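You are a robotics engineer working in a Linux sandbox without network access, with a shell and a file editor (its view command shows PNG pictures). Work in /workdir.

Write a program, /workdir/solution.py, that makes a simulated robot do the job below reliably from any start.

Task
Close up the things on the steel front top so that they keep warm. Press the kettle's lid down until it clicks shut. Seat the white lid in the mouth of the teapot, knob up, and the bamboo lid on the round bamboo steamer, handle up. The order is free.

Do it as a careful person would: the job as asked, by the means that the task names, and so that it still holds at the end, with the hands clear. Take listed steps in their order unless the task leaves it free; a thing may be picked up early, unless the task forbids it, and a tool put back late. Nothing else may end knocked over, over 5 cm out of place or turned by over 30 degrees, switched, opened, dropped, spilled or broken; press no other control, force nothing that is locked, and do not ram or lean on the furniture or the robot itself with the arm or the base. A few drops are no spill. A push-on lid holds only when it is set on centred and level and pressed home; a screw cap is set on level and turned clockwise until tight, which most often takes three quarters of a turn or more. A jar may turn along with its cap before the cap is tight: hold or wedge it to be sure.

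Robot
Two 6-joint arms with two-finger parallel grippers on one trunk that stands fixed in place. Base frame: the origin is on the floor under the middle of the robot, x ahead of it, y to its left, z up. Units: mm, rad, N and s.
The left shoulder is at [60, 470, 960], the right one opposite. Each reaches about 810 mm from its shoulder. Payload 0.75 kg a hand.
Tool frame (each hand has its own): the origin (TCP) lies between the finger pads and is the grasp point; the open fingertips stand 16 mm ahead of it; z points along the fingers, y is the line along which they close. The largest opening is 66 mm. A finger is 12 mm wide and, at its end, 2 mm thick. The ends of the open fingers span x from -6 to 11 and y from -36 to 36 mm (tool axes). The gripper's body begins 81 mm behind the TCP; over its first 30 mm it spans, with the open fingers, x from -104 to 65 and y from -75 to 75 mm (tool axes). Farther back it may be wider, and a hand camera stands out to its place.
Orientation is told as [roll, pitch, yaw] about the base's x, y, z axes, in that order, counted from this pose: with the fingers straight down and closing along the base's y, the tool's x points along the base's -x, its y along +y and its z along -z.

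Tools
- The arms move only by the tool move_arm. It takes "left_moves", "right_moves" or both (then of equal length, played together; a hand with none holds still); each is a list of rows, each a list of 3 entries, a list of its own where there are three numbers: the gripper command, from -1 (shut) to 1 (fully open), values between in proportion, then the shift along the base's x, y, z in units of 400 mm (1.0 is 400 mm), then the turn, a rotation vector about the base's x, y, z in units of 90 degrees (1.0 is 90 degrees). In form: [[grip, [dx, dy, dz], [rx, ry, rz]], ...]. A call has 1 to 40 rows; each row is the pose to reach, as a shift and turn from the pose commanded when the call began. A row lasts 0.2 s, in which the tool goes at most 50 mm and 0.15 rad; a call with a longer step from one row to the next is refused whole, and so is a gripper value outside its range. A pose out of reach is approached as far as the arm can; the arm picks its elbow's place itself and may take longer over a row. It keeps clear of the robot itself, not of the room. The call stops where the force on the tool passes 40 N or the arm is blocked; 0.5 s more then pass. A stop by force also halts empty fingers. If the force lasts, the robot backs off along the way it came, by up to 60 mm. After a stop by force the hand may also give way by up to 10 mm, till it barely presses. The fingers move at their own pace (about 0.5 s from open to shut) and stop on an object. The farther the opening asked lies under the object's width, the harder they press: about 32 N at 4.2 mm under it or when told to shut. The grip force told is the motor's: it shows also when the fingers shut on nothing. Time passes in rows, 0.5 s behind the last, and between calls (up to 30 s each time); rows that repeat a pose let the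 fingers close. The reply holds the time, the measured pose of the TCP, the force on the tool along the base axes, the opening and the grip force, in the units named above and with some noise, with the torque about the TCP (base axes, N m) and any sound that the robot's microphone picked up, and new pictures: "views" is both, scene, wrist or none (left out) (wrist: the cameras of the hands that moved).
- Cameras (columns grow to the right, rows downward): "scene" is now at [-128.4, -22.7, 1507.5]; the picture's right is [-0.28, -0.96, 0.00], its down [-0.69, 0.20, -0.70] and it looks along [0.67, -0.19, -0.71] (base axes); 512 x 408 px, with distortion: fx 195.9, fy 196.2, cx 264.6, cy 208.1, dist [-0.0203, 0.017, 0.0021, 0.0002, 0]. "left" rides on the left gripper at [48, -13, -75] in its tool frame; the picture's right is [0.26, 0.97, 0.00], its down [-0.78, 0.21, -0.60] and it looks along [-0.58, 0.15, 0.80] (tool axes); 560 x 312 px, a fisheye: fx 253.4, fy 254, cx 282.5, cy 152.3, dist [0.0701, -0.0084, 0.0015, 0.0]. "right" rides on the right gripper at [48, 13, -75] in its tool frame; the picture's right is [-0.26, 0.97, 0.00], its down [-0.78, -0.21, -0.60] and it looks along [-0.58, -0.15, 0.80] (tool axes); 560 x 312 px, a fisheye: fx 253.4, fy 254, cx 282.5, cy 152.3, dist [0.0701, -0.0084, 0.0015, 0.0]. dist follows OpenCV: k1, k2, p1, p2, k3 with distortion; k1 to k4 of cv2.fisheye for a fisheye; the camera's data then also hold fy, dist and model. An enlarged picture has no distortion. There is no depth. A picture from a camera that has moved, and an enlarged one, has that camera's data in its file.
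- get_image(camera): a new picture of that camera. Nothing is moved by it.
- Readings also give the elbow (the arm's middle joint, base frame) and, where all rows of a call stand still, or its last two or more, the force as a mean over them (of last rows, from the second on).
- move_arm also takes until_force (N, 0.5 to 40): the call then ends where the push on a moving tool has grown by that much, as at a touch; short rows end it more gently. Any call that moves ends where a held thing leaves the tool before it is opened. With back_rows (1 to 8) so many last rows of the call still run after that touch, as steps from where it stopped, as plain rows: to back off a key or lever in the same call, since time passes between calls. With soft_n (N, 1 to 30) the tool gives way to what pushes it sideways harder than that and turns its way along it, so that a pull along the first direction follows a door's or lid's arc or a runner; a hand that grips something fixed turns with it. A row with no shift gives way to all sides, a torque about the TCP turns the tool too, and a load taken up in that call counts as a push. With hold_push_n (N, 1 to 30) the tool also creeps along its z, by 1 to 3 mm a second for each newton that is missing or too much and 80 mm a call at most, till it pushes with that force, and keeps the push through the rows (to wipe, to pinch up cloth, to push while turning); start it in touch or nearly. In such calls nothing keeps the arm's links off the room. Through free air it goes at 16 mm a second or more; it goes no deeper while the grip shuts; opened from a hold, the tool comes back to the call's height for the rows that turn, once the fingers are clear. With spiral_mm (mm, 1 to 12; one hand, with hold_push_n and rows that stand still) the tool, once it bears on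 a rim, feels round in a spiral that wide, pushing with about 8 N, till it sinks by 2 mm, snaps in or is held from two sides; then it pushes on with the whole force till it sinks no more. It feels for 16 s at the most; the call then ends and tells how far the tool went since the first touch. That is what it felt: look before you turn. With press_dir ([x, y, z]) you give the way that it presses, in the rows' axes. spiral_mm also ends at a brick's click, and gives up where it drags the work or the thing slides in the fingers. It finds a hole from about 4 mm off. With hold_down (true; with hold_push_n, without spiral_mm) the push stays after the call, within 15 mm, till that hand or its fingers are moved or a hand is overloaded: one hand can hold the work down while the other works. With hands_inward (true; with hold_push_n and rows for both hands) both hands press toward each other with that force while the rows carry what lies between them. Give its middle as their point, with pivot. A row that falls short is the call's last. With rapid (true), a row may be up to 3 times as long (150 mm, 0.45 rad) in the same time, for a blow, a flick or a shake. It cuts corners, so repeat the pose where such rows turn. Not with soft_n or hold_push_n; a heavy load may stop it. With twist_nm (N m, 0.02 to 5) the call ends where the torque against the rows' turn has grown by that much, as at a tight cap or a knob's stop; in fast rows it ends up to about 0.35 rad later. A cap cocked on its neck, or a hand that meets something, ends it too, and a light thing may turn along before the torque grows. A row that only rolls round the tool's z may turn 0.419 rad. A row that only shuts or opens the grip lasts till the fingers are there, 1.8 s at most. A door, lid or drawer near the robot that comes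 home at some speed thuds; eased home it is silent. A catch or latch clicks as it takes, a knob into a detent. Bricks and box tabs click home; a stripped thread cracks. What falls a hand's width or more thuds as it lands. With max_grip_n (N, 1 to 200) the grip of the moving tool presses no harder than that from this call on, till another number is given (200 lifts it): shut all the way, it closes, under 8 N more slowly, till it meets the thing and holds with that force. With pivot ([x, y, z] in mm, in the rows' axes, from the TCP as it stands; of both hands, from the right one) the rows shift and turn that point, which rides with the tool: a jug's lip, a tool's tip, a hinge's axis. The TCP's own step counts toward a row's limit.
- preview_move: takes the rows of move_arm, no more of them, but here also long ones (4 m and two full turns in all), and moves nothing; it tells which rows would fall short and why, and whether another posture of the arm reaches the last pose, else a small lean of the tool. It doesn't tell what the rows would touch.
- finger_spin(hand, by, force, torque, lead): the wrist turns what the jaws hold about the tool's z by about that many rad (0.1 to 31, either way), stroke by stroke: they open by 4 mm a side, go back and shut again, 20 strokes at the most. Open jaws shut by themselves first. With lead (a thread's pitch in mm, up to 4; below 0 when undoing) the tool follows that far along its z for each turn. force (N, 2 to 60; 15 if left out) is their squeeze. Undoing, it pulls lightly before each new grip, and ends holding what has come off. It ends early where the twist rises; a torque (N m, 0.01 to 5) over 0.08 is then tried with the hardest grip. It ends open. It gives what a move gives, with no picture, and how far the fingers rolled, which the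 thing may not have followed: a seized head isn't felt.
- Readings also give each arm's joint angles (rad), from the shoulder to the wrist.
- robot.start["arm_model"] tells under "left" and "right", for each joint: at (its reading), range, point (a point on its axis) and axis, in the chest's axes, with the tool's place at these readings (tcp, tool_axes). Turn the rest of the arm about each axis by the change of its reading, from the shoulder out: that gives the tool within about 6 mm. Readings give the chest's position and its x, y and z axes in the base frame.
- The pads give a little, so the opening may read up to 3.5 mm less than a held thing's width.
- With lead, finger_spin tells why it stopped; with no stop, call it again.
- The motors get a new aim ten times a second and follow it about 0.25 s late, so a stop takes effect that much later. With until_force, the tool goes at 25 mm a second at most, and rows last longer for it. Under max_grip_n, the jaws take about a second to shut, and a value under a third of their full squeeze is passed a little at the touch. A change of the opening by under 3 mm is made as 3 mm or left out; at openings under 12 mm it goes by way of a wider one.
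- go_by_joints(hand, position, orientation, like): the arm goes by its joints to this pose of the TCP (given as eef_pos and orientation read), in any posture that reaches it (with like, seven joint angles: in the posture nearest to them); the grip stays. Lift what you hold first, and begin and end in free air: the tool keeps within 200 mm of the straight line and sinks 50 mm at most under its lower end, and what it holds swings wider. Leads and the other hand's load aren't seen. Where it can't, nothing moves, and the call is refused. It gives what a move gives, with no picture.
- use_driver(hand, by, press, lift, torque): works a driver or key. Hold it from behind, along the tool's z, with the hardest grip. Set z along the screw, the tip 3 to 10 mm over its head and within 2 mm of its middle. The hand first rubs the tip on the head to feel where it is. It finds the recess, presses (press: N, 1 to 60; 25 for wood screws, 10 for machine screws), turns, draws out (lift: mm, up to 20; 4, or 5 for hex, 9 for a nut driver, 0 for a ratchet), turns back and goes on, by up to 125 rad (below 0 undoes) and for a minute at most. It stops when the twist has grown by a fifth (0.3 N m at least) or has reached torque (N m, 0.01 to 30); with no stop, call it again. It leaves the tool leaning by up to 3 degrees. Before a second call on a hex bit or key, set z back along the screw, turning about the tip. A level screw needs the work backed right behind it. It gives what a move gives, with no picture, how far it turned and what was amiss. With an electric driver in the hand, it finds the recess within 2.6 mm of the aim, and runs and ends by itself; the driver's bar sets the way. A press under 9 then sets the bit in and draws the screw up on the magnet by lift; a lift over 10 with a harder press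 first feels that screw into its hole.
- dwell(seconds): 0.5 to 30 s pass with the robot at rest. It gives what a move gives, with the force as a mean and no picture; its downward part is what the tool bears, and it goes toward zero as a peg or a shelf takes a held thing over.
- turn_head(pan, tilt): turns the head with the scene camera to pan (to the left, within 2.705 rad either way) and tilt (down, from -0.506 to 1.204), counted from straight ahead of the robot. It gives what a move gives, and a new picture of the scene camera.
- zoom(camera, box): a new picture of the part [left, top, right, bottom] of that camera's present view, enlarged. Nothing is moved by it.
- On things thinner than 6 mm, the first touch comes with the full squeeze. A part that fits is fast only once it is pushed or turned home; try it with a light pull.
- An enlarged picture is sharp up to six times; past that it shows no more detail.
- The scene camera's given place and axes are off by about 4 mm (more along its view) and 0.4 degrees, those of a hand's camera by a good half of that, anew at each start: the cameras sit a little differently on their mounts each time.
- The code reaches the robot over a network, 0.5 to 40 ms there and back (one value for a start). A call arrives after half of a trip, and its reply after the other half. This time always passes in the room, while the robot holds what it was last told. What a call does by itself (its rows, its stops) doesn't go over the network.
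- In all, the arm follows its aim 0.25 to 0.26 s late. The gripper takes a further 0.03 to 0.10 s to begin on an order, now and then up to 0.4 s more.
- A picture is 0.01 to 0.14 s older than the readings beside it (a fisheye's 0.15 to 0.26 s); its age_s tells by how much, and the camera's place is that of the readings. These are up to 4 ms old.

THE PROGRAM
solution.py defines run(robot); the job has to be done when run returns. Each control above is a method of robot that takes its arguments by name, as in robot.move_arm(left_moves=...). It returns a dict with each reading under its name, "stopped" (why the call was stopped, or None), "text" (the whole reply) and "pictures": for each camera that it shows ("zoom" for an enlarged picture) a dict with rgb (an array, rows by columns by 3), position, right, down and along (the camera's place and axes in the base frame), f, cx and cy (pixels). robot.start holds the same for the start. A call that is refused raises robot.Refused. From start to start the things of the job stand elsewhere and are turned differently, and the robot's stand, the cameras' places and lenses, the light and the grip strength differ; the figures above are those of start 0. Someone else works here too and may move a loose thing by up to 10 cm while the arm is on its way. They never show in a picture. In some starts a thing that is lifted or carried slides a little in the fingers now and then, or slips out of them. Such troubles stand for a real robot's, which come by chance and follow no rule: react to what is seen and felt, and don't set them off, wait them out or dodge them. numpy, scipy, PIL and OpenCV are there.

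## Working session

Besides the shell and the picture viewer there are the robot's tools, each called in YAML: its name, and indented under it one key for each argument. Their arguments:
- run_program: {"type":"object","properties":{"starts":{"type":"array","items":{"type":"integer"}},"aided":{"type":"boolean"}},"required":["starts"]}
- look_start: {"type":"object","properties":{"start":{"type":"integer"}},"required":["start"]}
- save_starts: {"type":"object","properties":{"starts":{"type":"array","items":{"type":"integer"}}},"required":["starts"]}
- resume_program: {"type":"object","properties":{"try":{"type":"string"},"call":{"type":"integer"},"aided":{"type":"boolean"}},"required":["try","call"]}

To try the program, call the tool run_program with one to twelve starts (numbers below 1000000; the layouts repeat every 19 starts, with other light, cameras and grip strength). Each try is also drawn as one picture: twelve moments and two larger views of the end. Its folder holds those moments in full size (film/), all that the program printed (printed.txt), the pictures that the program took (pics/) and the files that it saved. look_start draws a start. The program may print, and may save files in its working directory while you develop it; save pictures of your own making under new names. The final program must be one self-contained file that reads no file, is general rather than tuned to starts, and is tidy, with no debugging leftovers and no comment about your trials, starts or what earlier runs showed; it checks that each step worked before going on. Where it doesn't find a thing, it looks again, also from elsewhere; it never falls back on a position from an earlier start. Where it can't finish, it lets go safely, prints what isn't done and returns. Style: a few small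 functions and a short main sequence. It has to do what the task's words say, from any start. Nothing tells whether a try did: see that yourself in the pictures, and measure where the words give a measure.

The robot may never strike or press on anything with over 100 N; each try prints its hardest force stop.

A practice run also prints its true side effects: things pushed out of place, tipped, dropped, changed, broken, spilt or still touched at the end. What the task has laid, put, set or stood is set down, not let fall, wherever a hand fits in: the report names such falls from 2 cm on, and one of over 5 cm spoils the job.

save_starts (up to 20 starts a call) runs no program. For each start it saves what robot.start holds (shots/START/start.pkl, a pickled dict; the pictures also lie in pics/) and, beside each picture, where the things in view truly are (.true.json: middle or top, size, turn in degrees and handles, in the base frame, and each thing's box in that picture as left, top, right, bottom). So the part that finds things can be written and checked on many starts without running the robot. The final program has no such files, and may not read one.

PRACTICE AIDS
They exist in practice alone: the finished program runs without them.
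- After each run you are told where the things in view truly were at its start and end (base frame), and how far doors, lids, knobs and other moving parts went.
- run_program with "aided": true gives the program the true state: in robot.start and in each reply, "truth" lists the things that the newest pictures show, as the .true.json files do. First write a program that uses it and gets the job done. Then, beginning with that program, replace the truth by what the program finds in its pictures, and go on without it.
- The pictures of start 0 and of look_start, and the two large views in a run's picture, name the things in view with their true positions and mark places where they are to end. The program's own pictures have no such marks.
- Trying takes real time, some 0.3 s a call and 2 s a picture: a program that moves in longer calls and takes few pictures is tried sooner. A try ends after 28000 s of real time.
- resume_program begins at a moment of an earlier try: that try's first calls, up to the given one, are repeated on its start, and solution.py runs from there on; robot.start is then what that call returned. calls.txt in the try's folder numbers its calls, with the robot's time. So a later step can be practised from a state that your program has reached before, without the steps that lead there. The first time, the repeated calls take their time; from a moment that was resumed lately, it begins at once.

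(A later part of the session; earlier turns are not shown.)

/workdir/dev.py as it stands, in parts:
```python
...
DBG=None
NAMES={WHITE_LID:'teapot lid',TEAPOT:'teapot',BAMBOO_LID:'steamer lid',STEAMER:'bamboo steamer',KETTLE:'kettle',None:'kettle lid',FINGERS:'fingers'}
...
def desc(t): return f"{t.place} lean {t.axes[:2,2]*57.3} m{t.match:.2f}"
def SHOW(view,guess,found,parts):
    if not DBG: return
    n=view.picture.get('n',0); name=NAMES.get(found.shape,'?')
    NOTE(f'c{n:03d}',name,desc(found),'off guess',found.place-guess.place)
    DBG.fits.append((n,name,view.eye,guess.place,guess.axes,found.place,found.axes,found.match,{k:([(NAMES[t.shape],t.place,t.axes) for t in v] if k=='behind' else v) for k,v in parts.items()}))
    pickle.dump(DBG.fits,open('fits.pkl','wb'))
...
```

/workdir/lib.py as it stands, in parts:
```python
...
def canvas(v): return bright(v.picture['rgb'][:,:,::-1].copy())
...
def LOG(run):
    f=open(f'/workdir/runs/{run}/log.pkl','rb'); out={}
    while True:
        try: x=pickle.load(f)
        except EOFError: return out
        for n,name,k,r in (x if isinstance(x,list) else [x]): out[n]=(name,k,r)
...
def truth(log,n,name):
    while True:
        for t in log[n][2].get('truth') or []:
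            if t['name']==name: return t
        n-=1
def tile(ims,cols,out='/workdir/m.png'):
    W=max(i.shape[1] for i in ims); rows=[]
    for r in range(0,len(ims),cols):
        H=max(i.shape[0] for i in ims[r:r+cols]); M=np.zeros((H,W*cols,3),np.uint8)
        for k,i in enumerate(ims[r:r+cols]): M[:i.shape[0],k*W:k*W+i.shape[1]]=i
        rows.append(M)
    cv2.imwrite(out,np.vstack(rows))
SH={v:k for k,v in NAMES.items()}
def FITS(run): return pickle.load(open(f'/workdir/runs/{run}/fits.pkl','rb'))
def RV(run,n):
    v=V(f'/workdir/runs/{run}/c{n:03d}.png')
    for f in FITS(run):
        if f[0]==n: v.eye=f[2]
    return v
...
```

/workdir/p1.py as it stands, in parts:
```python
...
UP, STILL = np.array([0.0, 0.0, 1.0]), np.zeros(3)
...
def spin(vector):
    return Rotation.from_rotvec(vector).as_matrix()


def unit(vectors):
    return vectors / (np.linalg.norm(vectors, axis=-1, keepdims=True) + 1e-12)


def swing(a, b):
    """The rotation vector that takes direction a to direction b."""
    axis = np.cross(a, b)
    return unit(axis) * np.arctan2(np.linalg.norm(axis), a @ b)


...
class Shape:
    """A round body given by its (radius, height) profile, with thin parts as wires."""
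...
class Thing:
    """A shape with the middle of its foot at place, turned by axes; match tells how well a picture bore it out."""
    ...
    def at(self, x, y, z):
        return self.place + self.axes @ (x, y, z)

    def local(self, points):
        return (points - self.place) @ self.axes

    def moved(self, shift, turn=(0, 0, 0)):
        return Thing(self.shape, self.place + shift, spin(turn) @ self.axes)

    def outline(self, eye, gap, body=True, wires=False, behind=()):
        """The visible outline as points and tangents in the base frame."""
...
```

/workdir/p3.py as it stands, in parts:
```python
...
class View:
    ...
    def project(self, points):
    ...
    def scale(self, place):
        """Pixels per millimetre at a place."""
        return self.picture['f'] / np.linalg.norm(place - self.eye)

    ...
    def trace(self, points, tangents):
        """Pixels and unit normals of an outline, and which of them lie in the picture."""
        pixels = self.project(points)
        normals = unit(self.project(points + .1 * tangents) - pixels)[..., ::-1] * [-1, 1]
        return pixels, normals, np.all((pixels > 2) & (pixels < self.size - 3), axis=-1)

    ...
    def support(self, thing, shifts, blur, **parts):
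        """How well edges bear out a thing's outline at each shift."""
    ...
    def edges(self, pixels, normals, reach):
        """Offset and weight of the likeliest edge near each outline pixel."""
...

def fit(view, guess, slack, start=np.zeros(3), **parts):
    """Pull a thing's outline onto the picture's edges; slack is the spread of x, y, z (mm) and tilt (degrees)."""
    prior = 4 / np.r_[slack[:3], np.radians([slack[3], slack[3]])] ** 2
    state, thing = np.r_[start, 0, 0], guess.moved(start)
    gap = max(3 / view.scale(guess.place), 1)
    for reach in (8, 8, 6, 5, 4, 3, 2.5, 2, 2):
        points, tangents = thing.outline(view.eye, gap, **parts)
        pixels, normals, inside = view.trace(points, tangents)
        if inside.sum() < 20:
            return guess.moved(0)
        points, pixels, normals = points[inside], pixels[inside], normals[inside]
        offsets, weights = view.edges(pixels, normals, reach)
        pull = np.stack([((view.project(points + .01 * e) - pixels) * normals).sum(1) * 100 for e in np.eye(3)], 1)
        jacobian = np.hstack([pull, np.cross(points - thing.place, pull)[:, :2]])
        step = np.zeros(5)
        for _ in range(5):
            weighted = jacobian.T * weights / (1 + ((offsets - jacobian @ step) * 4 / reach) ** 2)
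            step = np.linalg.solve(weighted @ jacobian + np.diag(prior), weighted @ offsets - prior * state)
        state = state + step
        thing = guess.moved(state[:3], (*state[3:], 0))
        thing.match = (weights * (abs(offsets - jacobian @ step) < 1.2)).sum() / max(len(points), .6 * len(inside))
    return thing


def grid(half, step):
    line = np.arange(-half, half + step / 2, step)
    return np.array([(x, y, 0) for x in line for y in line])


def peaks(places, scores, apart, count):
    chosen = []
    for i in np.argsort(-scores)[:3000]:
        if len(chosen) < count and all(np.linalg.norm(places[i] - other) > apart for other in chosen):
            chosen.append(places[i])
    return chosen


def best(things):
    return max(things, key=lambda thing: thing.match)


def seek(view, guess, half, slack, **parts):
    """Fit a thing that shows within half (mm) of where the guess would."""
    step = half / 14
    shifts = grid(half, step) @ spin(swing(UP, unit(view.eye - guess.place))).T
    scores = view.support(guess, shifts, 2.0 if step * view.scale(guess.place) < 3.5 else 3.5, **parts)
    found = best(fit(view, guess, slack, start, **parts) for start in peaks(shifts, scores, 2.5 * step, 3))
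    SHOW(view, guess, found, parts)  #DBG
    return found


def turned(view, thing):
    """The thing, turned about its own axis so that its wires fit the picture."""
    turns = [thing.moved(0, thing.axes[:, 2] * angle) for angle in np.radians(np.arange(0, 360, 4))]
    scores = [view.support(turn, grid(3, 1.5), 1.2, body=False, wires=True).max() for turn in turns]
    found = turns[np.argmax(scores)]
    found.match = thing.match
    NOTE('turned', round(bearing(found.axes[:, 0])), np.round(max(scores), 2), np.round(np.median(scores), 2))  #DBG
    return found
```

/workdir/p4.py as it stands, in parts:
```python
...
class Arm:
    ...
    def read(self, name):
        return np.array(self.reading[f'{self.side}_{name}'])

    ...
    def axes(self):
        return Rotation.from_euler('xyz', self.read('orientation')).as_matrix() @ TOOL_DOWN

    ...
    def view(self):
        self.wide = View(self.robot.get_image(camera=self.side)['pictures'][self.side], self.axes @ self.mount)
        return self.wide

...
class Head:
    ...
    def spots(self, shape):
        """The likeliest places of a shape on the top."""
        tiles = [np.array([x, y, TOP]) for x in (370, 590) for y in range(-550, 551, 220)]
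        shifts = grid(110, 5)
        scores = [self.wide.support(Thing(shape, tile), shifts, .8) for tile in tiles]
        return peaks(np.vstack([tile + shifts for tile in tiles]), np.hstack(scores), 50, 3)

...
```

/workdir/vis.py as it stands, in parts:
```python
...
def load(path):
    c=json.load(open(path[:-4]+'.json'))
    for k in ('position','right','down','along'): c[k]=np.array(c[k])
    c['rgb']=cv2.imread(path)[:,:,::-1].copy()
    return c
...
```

View /workdir/m.png

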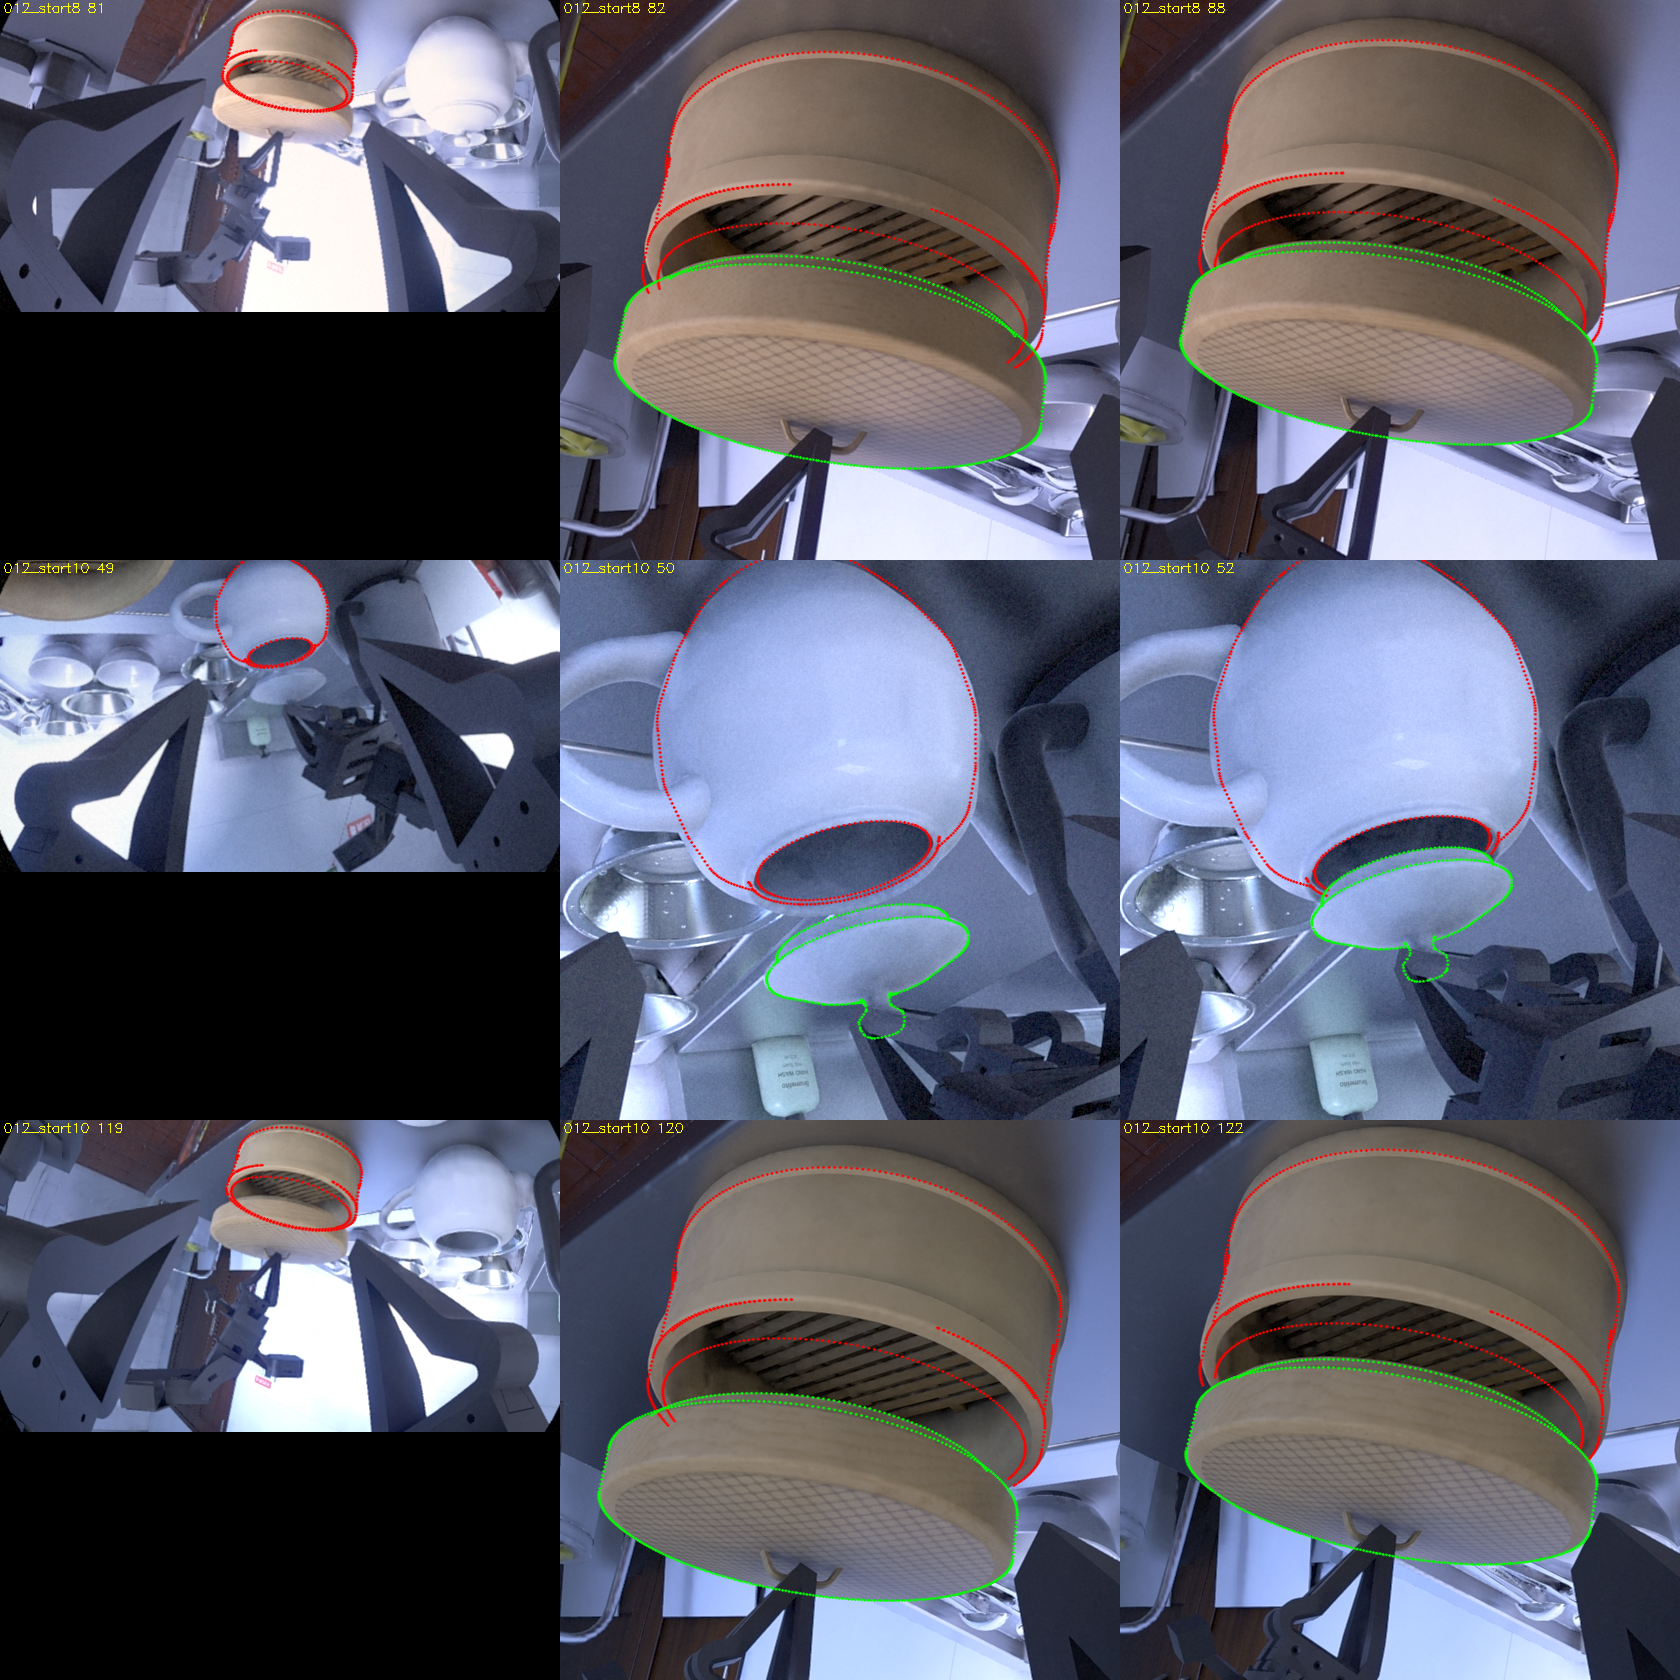

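```bash
cd /workdir; cat > g1.py <<'E'
from lib import *
import time
rng=np.random.default_rng(0)
def heavy(view,guess,n=30,**parts):
    d=unit(guess.place-view.eye); out=[]
    for i in range(n):
        g=guess.moved(d*rng.normal()*12+rng.normal(size=3)*4,np.r_[rng.normal(size=2)*.04,0])
        out.append(fit(view,g,(20,20,20,5),**parts))
    return best(out),sorted([round(o.match,2) for o in out])[::-1]
if __name__=='__main__':
    res={}
    for run in ['010_start2','011_start4','011_start10','011_start3','011_start8']+[f'012_start{s}' for s in (3,8,10,0,6)]:
        L=LOG(run); F=FITS(run); last={}
        for f in F:
            if f[1] in('teapot','bamboo steamer') and L[f[0]][0]=='zoom' and L[f[0]][1]['camera']!='scene':
                n=f[0]; v=RV(run,n); lids=[Thing(SH[g[1]],g[5],g[6]) for g in F if g[0]==n and 'lid' in g[1]]
                g=Thing(SH[f[1]],f[5],f[6])
                if f[1] in last and n-last[f[1]][0]<6: 
                    t=fit(v,last[f[1]][1],(5,5,5,2),behind=lids); ms=''
                    if t.match<.5: t,ms=heavy(v,t,10,behind=lids)
                else: t,ms=heavy(v,g,25,behind=lids)
                last[f[1]]=n,t
                res[run,n]=(f[1],t.place,t.axes,t.match,[(NAMES[l.shape],l.place,l.axes) for l in lids])
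                if ms: print(run,n,f[1],desc(t),'was',round(f[7],2),np.array(ms[:12])*100)
    pickle.dump(res,open('g1.pkl','wb'))
E
time python3 g1.py
```

```text
010_start2 42 teapot [536.7  96.9 804.3] lean [-2.3  0.1] m0.67 was 0.66 [67. 66. 66. 66. 30. 29. 26. 26. 26. 26. 25. 24.]
010_start2 106 bamboo steamer [ 457.6 -142.2  807.2] lean [0.2 1.1] m0.65 was 0.64 [65. 65. 65. 65. 65. 65. 65. 64. 64. 63. 52. 46.]
011_start4 27 teapot [537.8 100.5 806.9] lean [-3.5  0.4] m0.75 was 0.74 [75. 75. 74. 74. 74. 53. 39. 38. 38. 35. 30. 30.]
011_start4 42 teapot [537.9 100.3 807. ] lean [-3.7  0.3] m0.68 was 0.67 [68. 68. 68. 67. 67. 67. 57. 56. 55. 46. 42. 37.]
011_start4 69 bamboo steamer [ 536.1 -170.9  791.8] lean [ 1.9 -0.1] m0.55 was 0.54 [55. 55. 55. 55. 55. 55. 54. 50. 37. 36. 34. 34.]
011_start4 90 bamboo steamer [ 536.  -170.7  791.5] lean [ 1.8 -0.1] m0.54 was 0.53 [54. 54. 53. 53. 53. 53. 53. 53. 53. 53. 52. 52.]
011_start4 105 bamboo steamer [ 538.8 -174.2  791.1] lean [1.7 0.1] m0.54 was 0.52 [54. 54. 51. 51. 51. 51. 51. 51. 43. 42. 41. 36.]
011_start4 114 bamboo steamer [ 541.7 -172.5  804.5] lean [1.  0.1] m0.54 was 0.47 [54. 48. 47. 45. 43. 23. 21. 21. 21. 21.]
011_start4 116 bamboo steamer [ 541.  -173.8  806.2] lean [0.6 1.4] m0.49 was 0.55 [49. 35. 35. 30. 28. 26. 17. 14. 13. 12.]
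011_start4 118 bamboo steamer [ 540.2 -174.1  790.7] lean [1.8 0.2] m0.55 was 0.56 [55. 55. 52. 46. 44. 33. 29. 25. 25. 25.]
011_start4 120 bamboo steamer [ 539.7 -169.6  792.3] lean [ 2.3 -0.3] m0.59 was 0.49 [59. 59. 59. 51. 48. 36. 21. 20. 14. 12.]
011_start4 123 bamboo steamer [ 543.5 -173.9  792.3] lean [ 2.2 -0.4] m0.58 was 0.52 [58. 58. 54. 49. 45. 41. 30. 25. 24. 23.]
011_start10 26 teapot [589.   42.9 800.4] lean [-2.5  1.4] m0.70 was 0.69 [70. 69. 69. 69. 69. 68. 45. 44. 38. 37. 32. 28.]
011_start10 88 bamboo steamer [ 501.2 -197.8  804.2] lean [-1.8 -0.4] m0.67 was 0.67 [67. 67. 67. 67. 67. 67. 67. 43. 41. 40. 39. 37.]
011_start10 105 bamboo steamer [ 500.4 -197.7  804.5] lean [-1.7 -0.3] m0.70 was 0.69 [70. 69. 69. 69. 58. 46. 41. 41. 40. 34. 31. 29.]
011_start3 27 teapot [588.1  84.9 794.7] lean [ 0.9 -0.2] m0.70 was 0.69 [70. 70. 69. 55. 44. 39. 38. 36. 36. 34. 33. 33.]
011_start3 87 bamboo steamer [ 510.5 -156.9  793.2] lean [ 0.5 -0.4] m0.68 was 0.68 [68. 68. 68. 67. 55. 48. 48. 46. 46. 40. 40. 39.]
011_start3 115 bamboo steamer [ 512.8 -160.9  791.8] lean [ 0.3 -0.4] m0.59 was 0.68 [59. 49. 46. 46. 42. 42. 41. 41. 40. 40. 38. 37.]
011_start3 130 bamboo steamer [ 510.3 -156.8  793.4] lean [ 0.5 -0.3] m0.61 was 0.61 [61. 61. 61. 61. 61. 60. 60. 60. 60. 60. 60. 50.]
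011_start8 47 teapot [489.5 141.7 798.6] lean [-3.9  2.5] m0.71 was 0.7 [71. 70. 70. 70. 70. 57. 57. 56. 50. 41. 39. 38.]
011_start8 108 bamboo steamer [ 399.7 -104.3  811.8] lean [-0.4  1.7] m0.72 was 0.72 [72. 72. 72. 72. 72. 72. 72. 72. 71. 48. 42. 39.]
011_start8 124 bamboo steamer [ 399.9 -104.4  811.6] lean [-0.3  1.7] m0.69 was 0.69 [69. 69. 69. 69. 69. 69. 69. 69. 69. 47. 42. 41.]
012_start3 51 teapot [587.4  84.4 794.5] lean [ 0.9 -0.3] m0.67 was 0.66 [67. 67. 67. 66. 66. 65. 38. 37. 36. 34. 32. 31.]
012_start3 85 bamboo steamer [ 507.9 -157.6  793.1] lean [ 0.6 -0.3] m0.65 was 0.44 [65. 65. 50. 49. 49. 41. 36. 35. 31. 30. 30. 30.]
012_start8 35 teapot [493.8 139.1 799.5] lean [-4.   2.6] m0.70 was 0.7 [70. 69. 69. 69. 69. 69. 69. 69. 69. 54. 38. 37.]
012_start8 82 bamboo steamer [ 407.7 -103.   812.7] lean [-0.8  1.5] m0.65 was 0.39 [65. 64. 47. 42. 41. 36. 32. 32. 30. 30. 30. 30.]
012_start10 50 teapot [592.3  40.5 801.4] lean [-2.5  1.4] m0.59 was 0.35 [59. 59. 58. 58. 58. 58. 58. 58. 39. 38. 36. 35.]
012_start10 86 teapot [592.3  40.5 801.6] lean [-2.5  1.5] m0.58 was 0.35 [58. 58. 58. 58. 57. 57. 40. 37. 36. 35. 35. 32.]
012_start10 120 bamboo steamer [ 508.9 -195.2  804.7] lean [-2.3 -0.1] m0.70 was 0.48 [70. 69. 48. 43. 41. 38. 35. 33. 32. 32. 29. 28.]
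012_start10 174 bamboo steamer [ 511.9 -194.5  804.7] lean [-2.3 -0.2] m0.70 was 0.4 [70. 70. 70. 70. 70. 70. 59. 51. 42. 41. 38. 35.]
012_start10 216 bamboo steamer [ 513.1 -196.   804.6] lean [-2.2 -0.2] m0.70 was 0.67 [70. 69. 69. 69. 59. 59. 59. 51. 50. 43. 40. 34.]
012_start0 36 teapot [487.3  46.7 806.3] lean [-1.  -1.4] m0.68 was 0.67 [68. 68. 68. 68. 68. 67. 67. 67. 35. 34. 33. 33.]
012_start0 72 bamboo steamer [ 409.  -195.9  807.3] lean [0.  1.7] m0.67 was 0.4 [67. 67. 67. 41. 39. 39. 39. 38. 37. 37. 35. 35.]
012_start0 125 bamboo steamer [ 411.8 -195.2  807.2] lean [0.2 1.5] m0.65 was 0.43 [65. 65. 44. 43. 43. 42. 39. 37. 37. 36. 35. 34.]
012_start0 187 bamboo steamer [ 417.5 -193.9  807.2] lean [0.1 1.5] m0.63 was 0.44 [63. 63. 44. 43. 43. 42. 39. 39. 37. 37. 33. 32.]
012_start6 35 teapot [586.6 143.3 801.2] lean [ 0.8 -2.2] m0.62 was 0.62 [62. 62. 62. 62. 62. 62. 61. 61. 61. 60. 42. 34.]
012_start6 77 bamboo steamer [510.2 -96.2 805.8] lean [-0.6  1.1] m0.66 was 0.65 [66. 66. 66. 66. 66. 65. 44. 39. 35. 33. 26. 24.]
real	3m0.561s
user	2m51.808s
sys	0m3.088s
```

```bash
cd /workdir; cat > g2.py <<'E'
from lib import *
res=pickle.load(open('g1.pkl','rb'))
ims=[]
for key in [('011_start8',108),('012_start10',120),('012_start0',72),('012_start3',85),('011_start10',88),('012_start6',77)]:
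    name,p,a,m,l=res[key]; t=Thing(SH[name],p,a); v=RV(*key); e=t.local(v.eye); th=np.arctan2(e[1],e[0])
    zs=np.arange(80,-8,-.2); an=np.radians(np.arange(-80,80,.6))+th
    P=np.stack(np.broadcast_arrays(100*np.cos(an)[None],100*np.sin(an)[None],zs[:,None]),-1)@a.T+p
    im=cv2.remap(canvas(v),np.float32(v.project(P)),None,cv2.INTER_LINEAR)
    g=im[:,100:167].astype(float).mean((1,2)); 
    g=np.clip((im.astype(float)-np.percentile(g,15))*3+100,0,255).astype(np.uint8)
    for z in range(0,80,10): cv2.line(g,(0,int((80-z)*5)),(15,int((80-z)*5)),(0,0,255)); cv2.putText(g,str(z),(16,int((80-z)*5)+4),0,.4,(0,0,255))
    ims.append(g)
    pr=im[:,110:157].astype(float).mean((1,2)); d=np.gradient(cv2.GaussianBlur(pr[:,None],(0,0),1.5)[:,0])
    print(key,[(round(zs[i],1),round(d[i],1)) for i in range(1,len(d)-1) if abs(d[i])>.35 and abs(d[i])>=abs(d[i-1]) and abs(d[i])>abs(d[i+1]) and zs[i]<76])
tile(ims,6)
E
python3 g2.py | sed 's/np.float64//g'
```

```text
('011_start8', 108) [((73.8), (9.4)), ((69.8), (-4.8)), ((59.2), (-4.2)), ((58.0), (1.3)), ((13.8), (7.0)), ((11.4), (-6.4)), ((6.2), (-0.4)), ((4.8), (-0.4)), ((1.4), (-3.1)), ((0.2), (2.3)), ((-3.4), (0.4))]
('012_start10', 120) [((72.2), (1.7)), ((69.8), (-2.0)), ((59.0), (-3.0)), ((57.6), (0.6)), ((14.2), (5.0)), ((12.6), (0.4)), ((11.0), (-4.4)), ((4.0), (-0.4)), ((0.6), (-3.8)), ((-0.8), (1.2)), ((-4.0), (0.5))]
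('012_start0', 72) [((72.4), (1.1)), ((69.8), (-1.9)), ((59.2), (-2.6)), ((57.8), (0.6)), ((14.2), (4.4)), ((12.8), (0.5)), ((11.0), (-3.8)), ((7.8), (-0.4)), ((7.0), (-0.4)), ((4.0), (-0.4)), ((2.0), (-0.8)), ((0.6), (-3.3)), ((-0.8), (1.0)), ((-4.0), (0.4)), ((-6.2), (-3.6))]
('012_start3', 85) [((76.0), (18.3)), ((74.2), (0.9)), ((72.4), (1.6)), ((69.6), (-5.7)), ((61.8), (-0.4)), ((59.0), (-4.3)), ((57.6), (0.8)), ((55.6), (0.7)), ((14.6), (12.0)), ((13.2), (0.7)), ((11.6), (-9.3)), ((7.8), (-0.6)), ((4.8), (-0.6)), ((1.6), (-3.7)), ((0.4), (2.2)), ((-3.2), (0.6)), ((-4.6), (-4.8))]
('011_start10', 88) [((74.0), (9.8)), ((71.6), (0.6)), ((69.8), (-2.6)), ((59.2), (-4.3)), ((58.0), (0.9)), ((56.2), (0.7)), ((14.0), (5.5)), ((11.4), (-4.9)), ((4.8), (-0.4)), ((1.4), (-3.5)), ((-0.0), (1.3))]
('012_start6', 77) [((72.2), (2.2)), ((69.8), (-1.1)), ((59.0), (-1.8)), ((57.6), (0.5)), ((14.0), (1.7)), ((10.8), (-2.2)), ((3.6), (-0.5)), ((0.2), (-3.4)), ((-1.4), (0.7)), ((-4.2), (0.4))]
```

View /workdir/m.png

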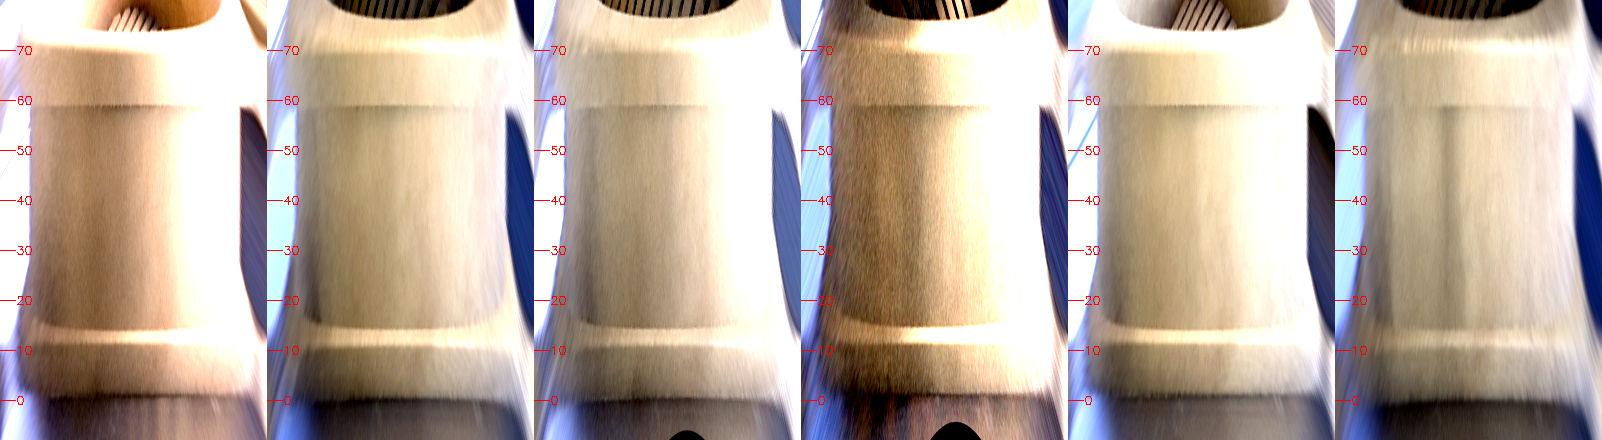

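```bash
cd /workdir; python3 - <<'E'
s=open('p3.py').read()
a=s.index("def fit("); b=s.index("def grid(")
s=s[:a]+'''def fit(view, guess, slack, state=np.zeros(5), **parts):
    """Pull a thing's outline onto the picture's edges; slack is the spread of x, y, z (mm) and tilt (degrees)."""
    prior = 4 / spread(slack) ** 2
    thing, gap = guess.moved(state[:3], (*state[3:], 0)), max(3 / view.scale(guess.place), 1)
    for reach in (8, 8, 6, 5, 4, 3, 2.5, 2, 2):
        points, tangents = thing.outline(view.eye, gap, **parts)
        pixels, normals, inside = view.trace(points, tangents)
        if inside.sum() < 20:
            return guess.moved(0)
        points, pixels, normals = points[inside], pixels[inside], normals[inside]
        offsets, weights = view.edges(pixels, normals, reach)
        pull = np.stack([((view.project(points + .01 * e) - pixels) * normals).sum(1) * 100 for e in np.eye(3)], 1)
        jacobian = np.hstack([pull, np.cross(points - thing.place, pull)[:, :2]])
        step = np.zeros(5)
        for _ in range(5):
            weighted = jacobian.T * weights / (1 + ((offsets - jacobian @ step) * 4 / reach) ** 2)
            step = np.linalg.solve(weighted @ jacobian + np.diag(prior), weighted @ offsets - prior * state)
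        state = state + step
        thing = guess.moved(state[:3], (*state[3:], 0))
        thing.match = (weights * (abs(offsets - jacobian @ step) < 1.2)).sum() / max(len(points), .6 * len(inside))
    return thing


def spread(slack):
    return np.r_[slack[:3], np.radians([slack[3], slack[3]])]


'''+s[b:]
a=s.index("def seek("); b=s.index("def turned(")
s=s[:a]+'''def seek(view, guess, half, slack, draws=1, **parts):
    """Fit a thing that shows within half (mm) of where the guess would, trying so many distances and tilts."""
    step, ray, starts = half / 14, unit(view.eye - guess.place), []
    shifts = grid(half, step) @ spin(swing(UP, ray)).T
    for i, draw in enumerate(np.random.default_rng(0).normal(size=(draws, 5)) * spread(slack) * .7):
        depth, tilt = ray * (ray @ draw[:3]) * (i > 0), draw[3:] * (i > 0)
        blur = 2.0 if step * view.scale(guess.place) < 3.5 else 3.5
        scores = view.support(guess.moved(depth, (*tilt, 0)), shifts, blur, **parts)
        starts += [(scores[k], *(shifts[k] + depth), *tilt) for k in peaks(shifts, scores, 2.5 * step, 3)]
    found = best(fit(view, guess, slack, np.array(start[1:]), **parts) for start in sorted(starts)[-6:])
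    SHOW(view, guess, found, parts)  #DBG
    return found


'''+s[b:]
s=s.replace('''def peaks(places, scores, apart, count):
    chosen = []
    for i in np.argsort(-scores)[:3000]:
        if len(chosen) < count and all(np.linalg.norm(places[i] - other) > apart for other in chosen):
            chosen.append(places[i])
    return chosen
''','''def peaks(places, scores, apart, count):
    """The indices of the best scores at places that lie apart."""
    chosen = []
    for _ in range(count):
        chosen.append(np.argmax(scores))
        scores = np.where(np.linalg.norm(places - places[chosen[-1]], axis=1) > apart, scores, -1)
    return chosen
''')
open('p3.py','w').write(s)
s=open('p4.py').read()
s=s.replace('''        return peaks(np.vstack([tile + shifts for tile in tiles]), np.hstack(scores), 50, 3)''','''        places = np.vstack([tile + shifts for tile in tiles])
        return places[peaks(places, np.hstack(scores), 50, 3)]''')
open('p4.py','w').write(s)
s=open('p2.py').read()
import re
s=re.sub(r"STEAMER = .*","STEAMER = Shape([(0, 0), (99, 0), (100, 1), (100, 11.2), (97.6, 12.8), (97.6, 58.5), (100, 59.1), (100, 69.8), (98.5, 71), (92.4, 71), (92, 20), (0, 20)], creases=[2, 3, 4, 7, 9])",s)
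open('p2.py','w').write(s)
E
cat > g3.py <<'E'
from lib import *
import time
res=pickle.load(open('g1.pkl','rb'))
keys=[('010_start2',42),('010_start2',106),('011_start4',27),('011_start4',69),('011_start4',107),('011_start10',88),('011_start3',27),('011_start8',108),('012_start3',51),('012_start3',85),('012_start8',35),('012_start8',82),('012_start10',50),('012_start10',120),('012_start0',36),('012_start0',72),('012_start6',35),('012_start6',77)]
rng=np.random.default_rng(1)
for key in keys[int(sys.argv[1])::2]:
    name,p,a,m,l=res[key]; v=RV(*key); lids=[Thing(SH[x],y,z) for x,y,z in l]; ref=seek(v,Thing(SH[name],p,a),5,(8,8,8,2),20,behind=lids); d=unit(p-v.eye)
    line=f'{key} {name[:3]} m{ref.match:.2f} d{ref.place-p}'
    gs=[ref.moved(d*rng.normal()*10+rng.normal(size=3)*5,np.r_[rng.normal(size=2)*.035,0]) for i in range(6)]
    for draws in (1,12,30):
        t0=time.time(); out=[seek(v,g,15,(15,15,15,3),draws,behind=lids) for g in gs]
        line+=f' | {draws}: {sum(np.linalg.norm(o.place-ref.place)<1.5 for o in out)}/6 {(time.time()-t0)/6:.1f}s'
    print(line,flush=True)
E
export OMP_NUM_THREADS=1; python3 g3.py 0 > a.txt & python3 g3.py 1 > b.txt; wait; cat a.txt b.txt
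```

```text
('010_start2', 42) tea m0.66 d[0. 0. 0.] | 1: 5/6 0.4s | 12: 5/6 1.4s | 30: 6/6 3.0s
('011_start4', 27) tea m0.74 d[ 0. -0.  0.] | 1: 6/6 0.4s | 12: 6/6 1.7s | 30: 6/6 2.3s
('011_start4', 107) bam m0.61 d[-2.2  3.3  1.3] | 1: 6/6 0.7s | 12: 6/6 2.7s | 30: 6/6 5.7s
('011_start3', 27) tea m0.71 d[-0. -0. -0.] | 1: 4/6 0.4s | 12: 5/6 1.5s | 30: 6/6 2.5s
('012_start3', 51) tea m0.67 d[0. 0. 0.] | 1: 4/6 0.5s | 12: 6/6 1.2s | 30: 6/6 2.7s
('012_start8', 35) tea m0.69 d[ 0. -0.  0.] | 1: 6/6 0.5s | 12: 6/6 1.8s | 30: 6/6 3.1s
('012_start10', 50) tea m0.58 d[-0. -0.  0.] | 1: 5/6 0.6s | 12: 6/6 1.9s | 30: 6/6 2.8s
('012_start0', 36) tea m0.67 d[-0. -0. -0.] | 1: 5/6 0.4s | 12: 6/6 1.3s | 30: 6/6 3.0s
('012_start6', 35) tea m0.62 d[-0.  0. -0.] | 1: 4/6 0.4s | 12: 6/6 1.7s | 30: 6/6 3.3s
('010_start2', 106) bam m0.66 d[-0.1  0.2  0.3] | 1: 5/6 1.2s | 12: 6/6 3.9s | 30: 5/6 5.6s
('011_start4', 69) bam m0.63 d[0.  0.  0.2] | 1: 5/6 0.9s | 12: 6/6 3.1s | 30: 6/6 5.2s
('011_start10', 88) bam m0.72 d[0.  0.  0.2] | 1: 3/6 0.9s | 12: 6/6 2.7s | 30: 6/6 6.1s
('011_start8', 108) bam m0.72 d[-0.3  0.4  0.2] | 1: 5/6 1.0s | 12: 6/6 3.6s | 30: 6/6 5.3s
('012_start3', 85) bam m0.68 d[0.  0.1 0.6] | 1: 6/6 0.7s | 12: 6/6 3.2s | 30: 6/6 5.0s
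('012_start8', 82) bam m0.69 d[ 0.3 -0.2  0.8] | 1: 6/6 0.9s | 12: 6/6 3.0s | 30: 6/6 4.8s
('012_start10', 120) bam m0.72 d[-0.7  0.8  0.2] | 1: 6/6 0.9s | 12: 6/6 2.9s | 30: 6/6 4.8s
('012_start0', 72) bam m0.68 d[-0.6  0.9  0.3] | 1: 6/6 1.1s | 12: 6/6 3.3s | 30: 6/6 5.3s
('012_start6', 77) bam m0.61 d[-1.1  1.2  0.3] | 1: 6/6 0.6s | 12: 6/6 3.0s | 30: 6/6 4.5s
```

```bash
cd /workdir; cat > g4.py <<'E'
from lib import *
import os,glob
from multiprocessing import Pool
def sessions(run):
    L=LOG(run); F=FITS(run); out=[]; last=None
    for f in F:
        if f[1] in('teapot','bamboo steamer') and L[f[0]][0]=='zoom' and L[f[0]][1]['camera']!='scene':
            n=f[0]; lids=[g for g in F if g[0]==n and 'lid' in g[1]]
            if not lids: continue
            v=RV(run,n); lid=Thing(SH[lids[-1][1]],lids[-1][5],lids[-1][6]); g=Thing(SH[f[1]],f[5],f[6])
            if last and last[0]==f[1] and n-last[1]<6: ves=seek(v,last[2],5,(3,3,2,.3),behind=[lid])
            else: ves=seek(v,g,15,(15,15,15,3),24,behind=[lid])
            lid=seek(v,lid,6,(6,6,6,3),1 if lids[-1][7]>.6 else 12,behind=[ves]); last=f[1],n,ves
            a,b=truth(L,n,lids[-1][1]),truth(L,n,f[1])
            T=np.array(a['centre'])-b['centre']-([0,-4,-59.5] if f[1]=='teapot' else [0,0,-35.5])
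            out.append(dict(run=run,n=n,vname=f[1],lname=lids[-1][1],ves=(ves.place,ves.axes,ves.match),lid=(lid.place,lid.axes,lid.match),T=T,tilt=a['tilt']))
    return out
def report(D,each=False):
    import itertools
    for name in ('teapot','bamboo steamer'):
        E=[]
        for run,ds in itertools.groupby([d for d in D if d['vname']==name],lambda d:d['run']):
            es=[]
            for d in ds:
                ves=Thing(SH[name],*d['ves']); lid=Thing(SH[d['lname']],*d['lid']); v=RV(run,d['n']) if 'eye' not in d else None
                d['eye']=d['eye'] if v is None else v.eye
                e=ves.local(lid.at(0,0,lid.shape.height/2))-d['T']; u=unit((ves.place-d['eye'])*[1,1,0])
                es.append([e@u,e@np.cross(UP,u),e[2],np.degrees(np.linalg.norm(swing(lid.axes[:,2],ves.axes[:,2])))-d['tilt'],ves.match*100,lid.match*100])
                if each: print('    ',d['n'],np.array(es[-1]),d['T'])
            es=np.array(es); E.append(np.median(es,0)); print(name,run,len(es),'med',np.median(es,0),'sd',es.std(0)[:4],'min',es.min(0)[4:])
        print('ALL',np.mean(E,0).round(2).tolist(),np.std(E,0).round(2).tolist())
if __name__=='__main__':
    runs=sys.argv[2:]
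    with Pool(2) as p: D=sum(p.map(sessions,runs,1),[])
    report(D); pickle.dump(D,open(sys.argv[1],'wb'))
E
export OMP_NUM_THREADS=1; time python3 g4.py D1.pkl 010_start2 011_start{3,4,8,10} 012_start{3,8,10,0,6}
```

```text
teapot 010_start2 12 med [ 4.1 -0.   0.6  0.4 65.4 76.8] sd [0.9 0.7 1.5 0.5] min [58.1 72.1]
teapot 011_start4 6 med [ 4.1 -0.5  0.8  0.1 63.2 71.9] sd [0.4 0.3 0.6 0.6] min [56.4 67.3]
teapot 012_start3 4 med [ 3.4 -0.2  0.1 -0.1 64.  74.7] sd [0.8 0.2 0.5 0.4] min [57.8 58.7]
teapot 012_start8 9 med [ 2.9  0.4  0.3  0.2 65.8 72.4] sd [0.9 0.4 0.4 0.5] min [60.8 54.2]
teapot 012_start10 4 med [ 3.6  0.4  0.1  0.2 60.3 61.8] sd [1.1 0.3 0.4 0.4] min [58.  60.2]
teapot 012_start0 4 med [ 3.1 -0.1  0.2  0.2 65.9 69.6] sd [0.7 0.5 0.3 0.3] min [64.4 58.3]
teapot 012_start6 8 med [ 2.4  0.2  0.6  0.2 66.5 64.8] sd [0.8 0.2 0.6 0.4] min [59.3 38.4]
ALL [3.38, 0.02, 0.39, 0.17, 64.43, 70.3] [0.57, 0.33, 0.25, 0.12, 2.01, 4.95]
bamboo steamer 010_start2 7 med [ 0.1 -0.  -5.5  0.3 63.  68. ] sd [1.  0.4 0.6 0.5] min [60.5 65.3]
bamboo steamer 011_start3 8 med [ 0.1  0.3 -4.9  0.3 65.8 65.8] sd [1.4 0.2 0.2 0.4] min [62.1 62.2]
bamboo steamer 011_start4 10 med [-1.8  0.4 -5.2 -0.4 63.9 65.1] sd [1.2 0.7 0.3 0.4] min [61.3 57.6]
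bamboo steamer 011_start8 5 med [-0.3 -0.1 -5.4 -0.7 70.1 66.4] sd [1.1 0.4 0.3 0.6] min [67.6 58.1]
bamboo steamer 011_start10 5 med [ 0.3 -0.2 -5.5  0.3 71.2 66.2] sd [1.3 0.3 0.4 0.6] min [69.1 64.1]
bamboo steamer 012_start3 4 med [ 0.4  0.2 -5.9  0.2 64.4 68.7] sd [0.2 0.2 0.4 0.1] min [61.9 58.2]
bamboo steamer 012_start8 10 med [ 0.3 -0.  -5.6  0.3 70.3 64.5] sd [0.5 0.4 0.6 0.4] min [66.  62.2]
bamboo steamer 012_start10 25 med [ 0.2 -0.5 -5.9  0.  71.9 66.1] sd [3.4 0.6 3.5 0.8] min [67.6 38.5]
bamboo steamer 012_start0 35 med [ 0.2 -0.1 -6.  -0.4 65.6 67.7] sd [0.6 0.4 4.6 0.6] min [53.  43.3]
bamboo steamer 012_start6 6 med [-0.   0.  -6.   0.5 58.8 66.6] sd [0.3 0.3 0.3 0.2] min [52.5 62.9]
ALL [-0.05, -0.01, -5.59, 0.04, 66.51, 66.51] [0.62, 0.24, 0.35, 0.37, 4.03, 1.24]
real	2m46.910s
user	5m7.924s
sys	0m2.995s
```

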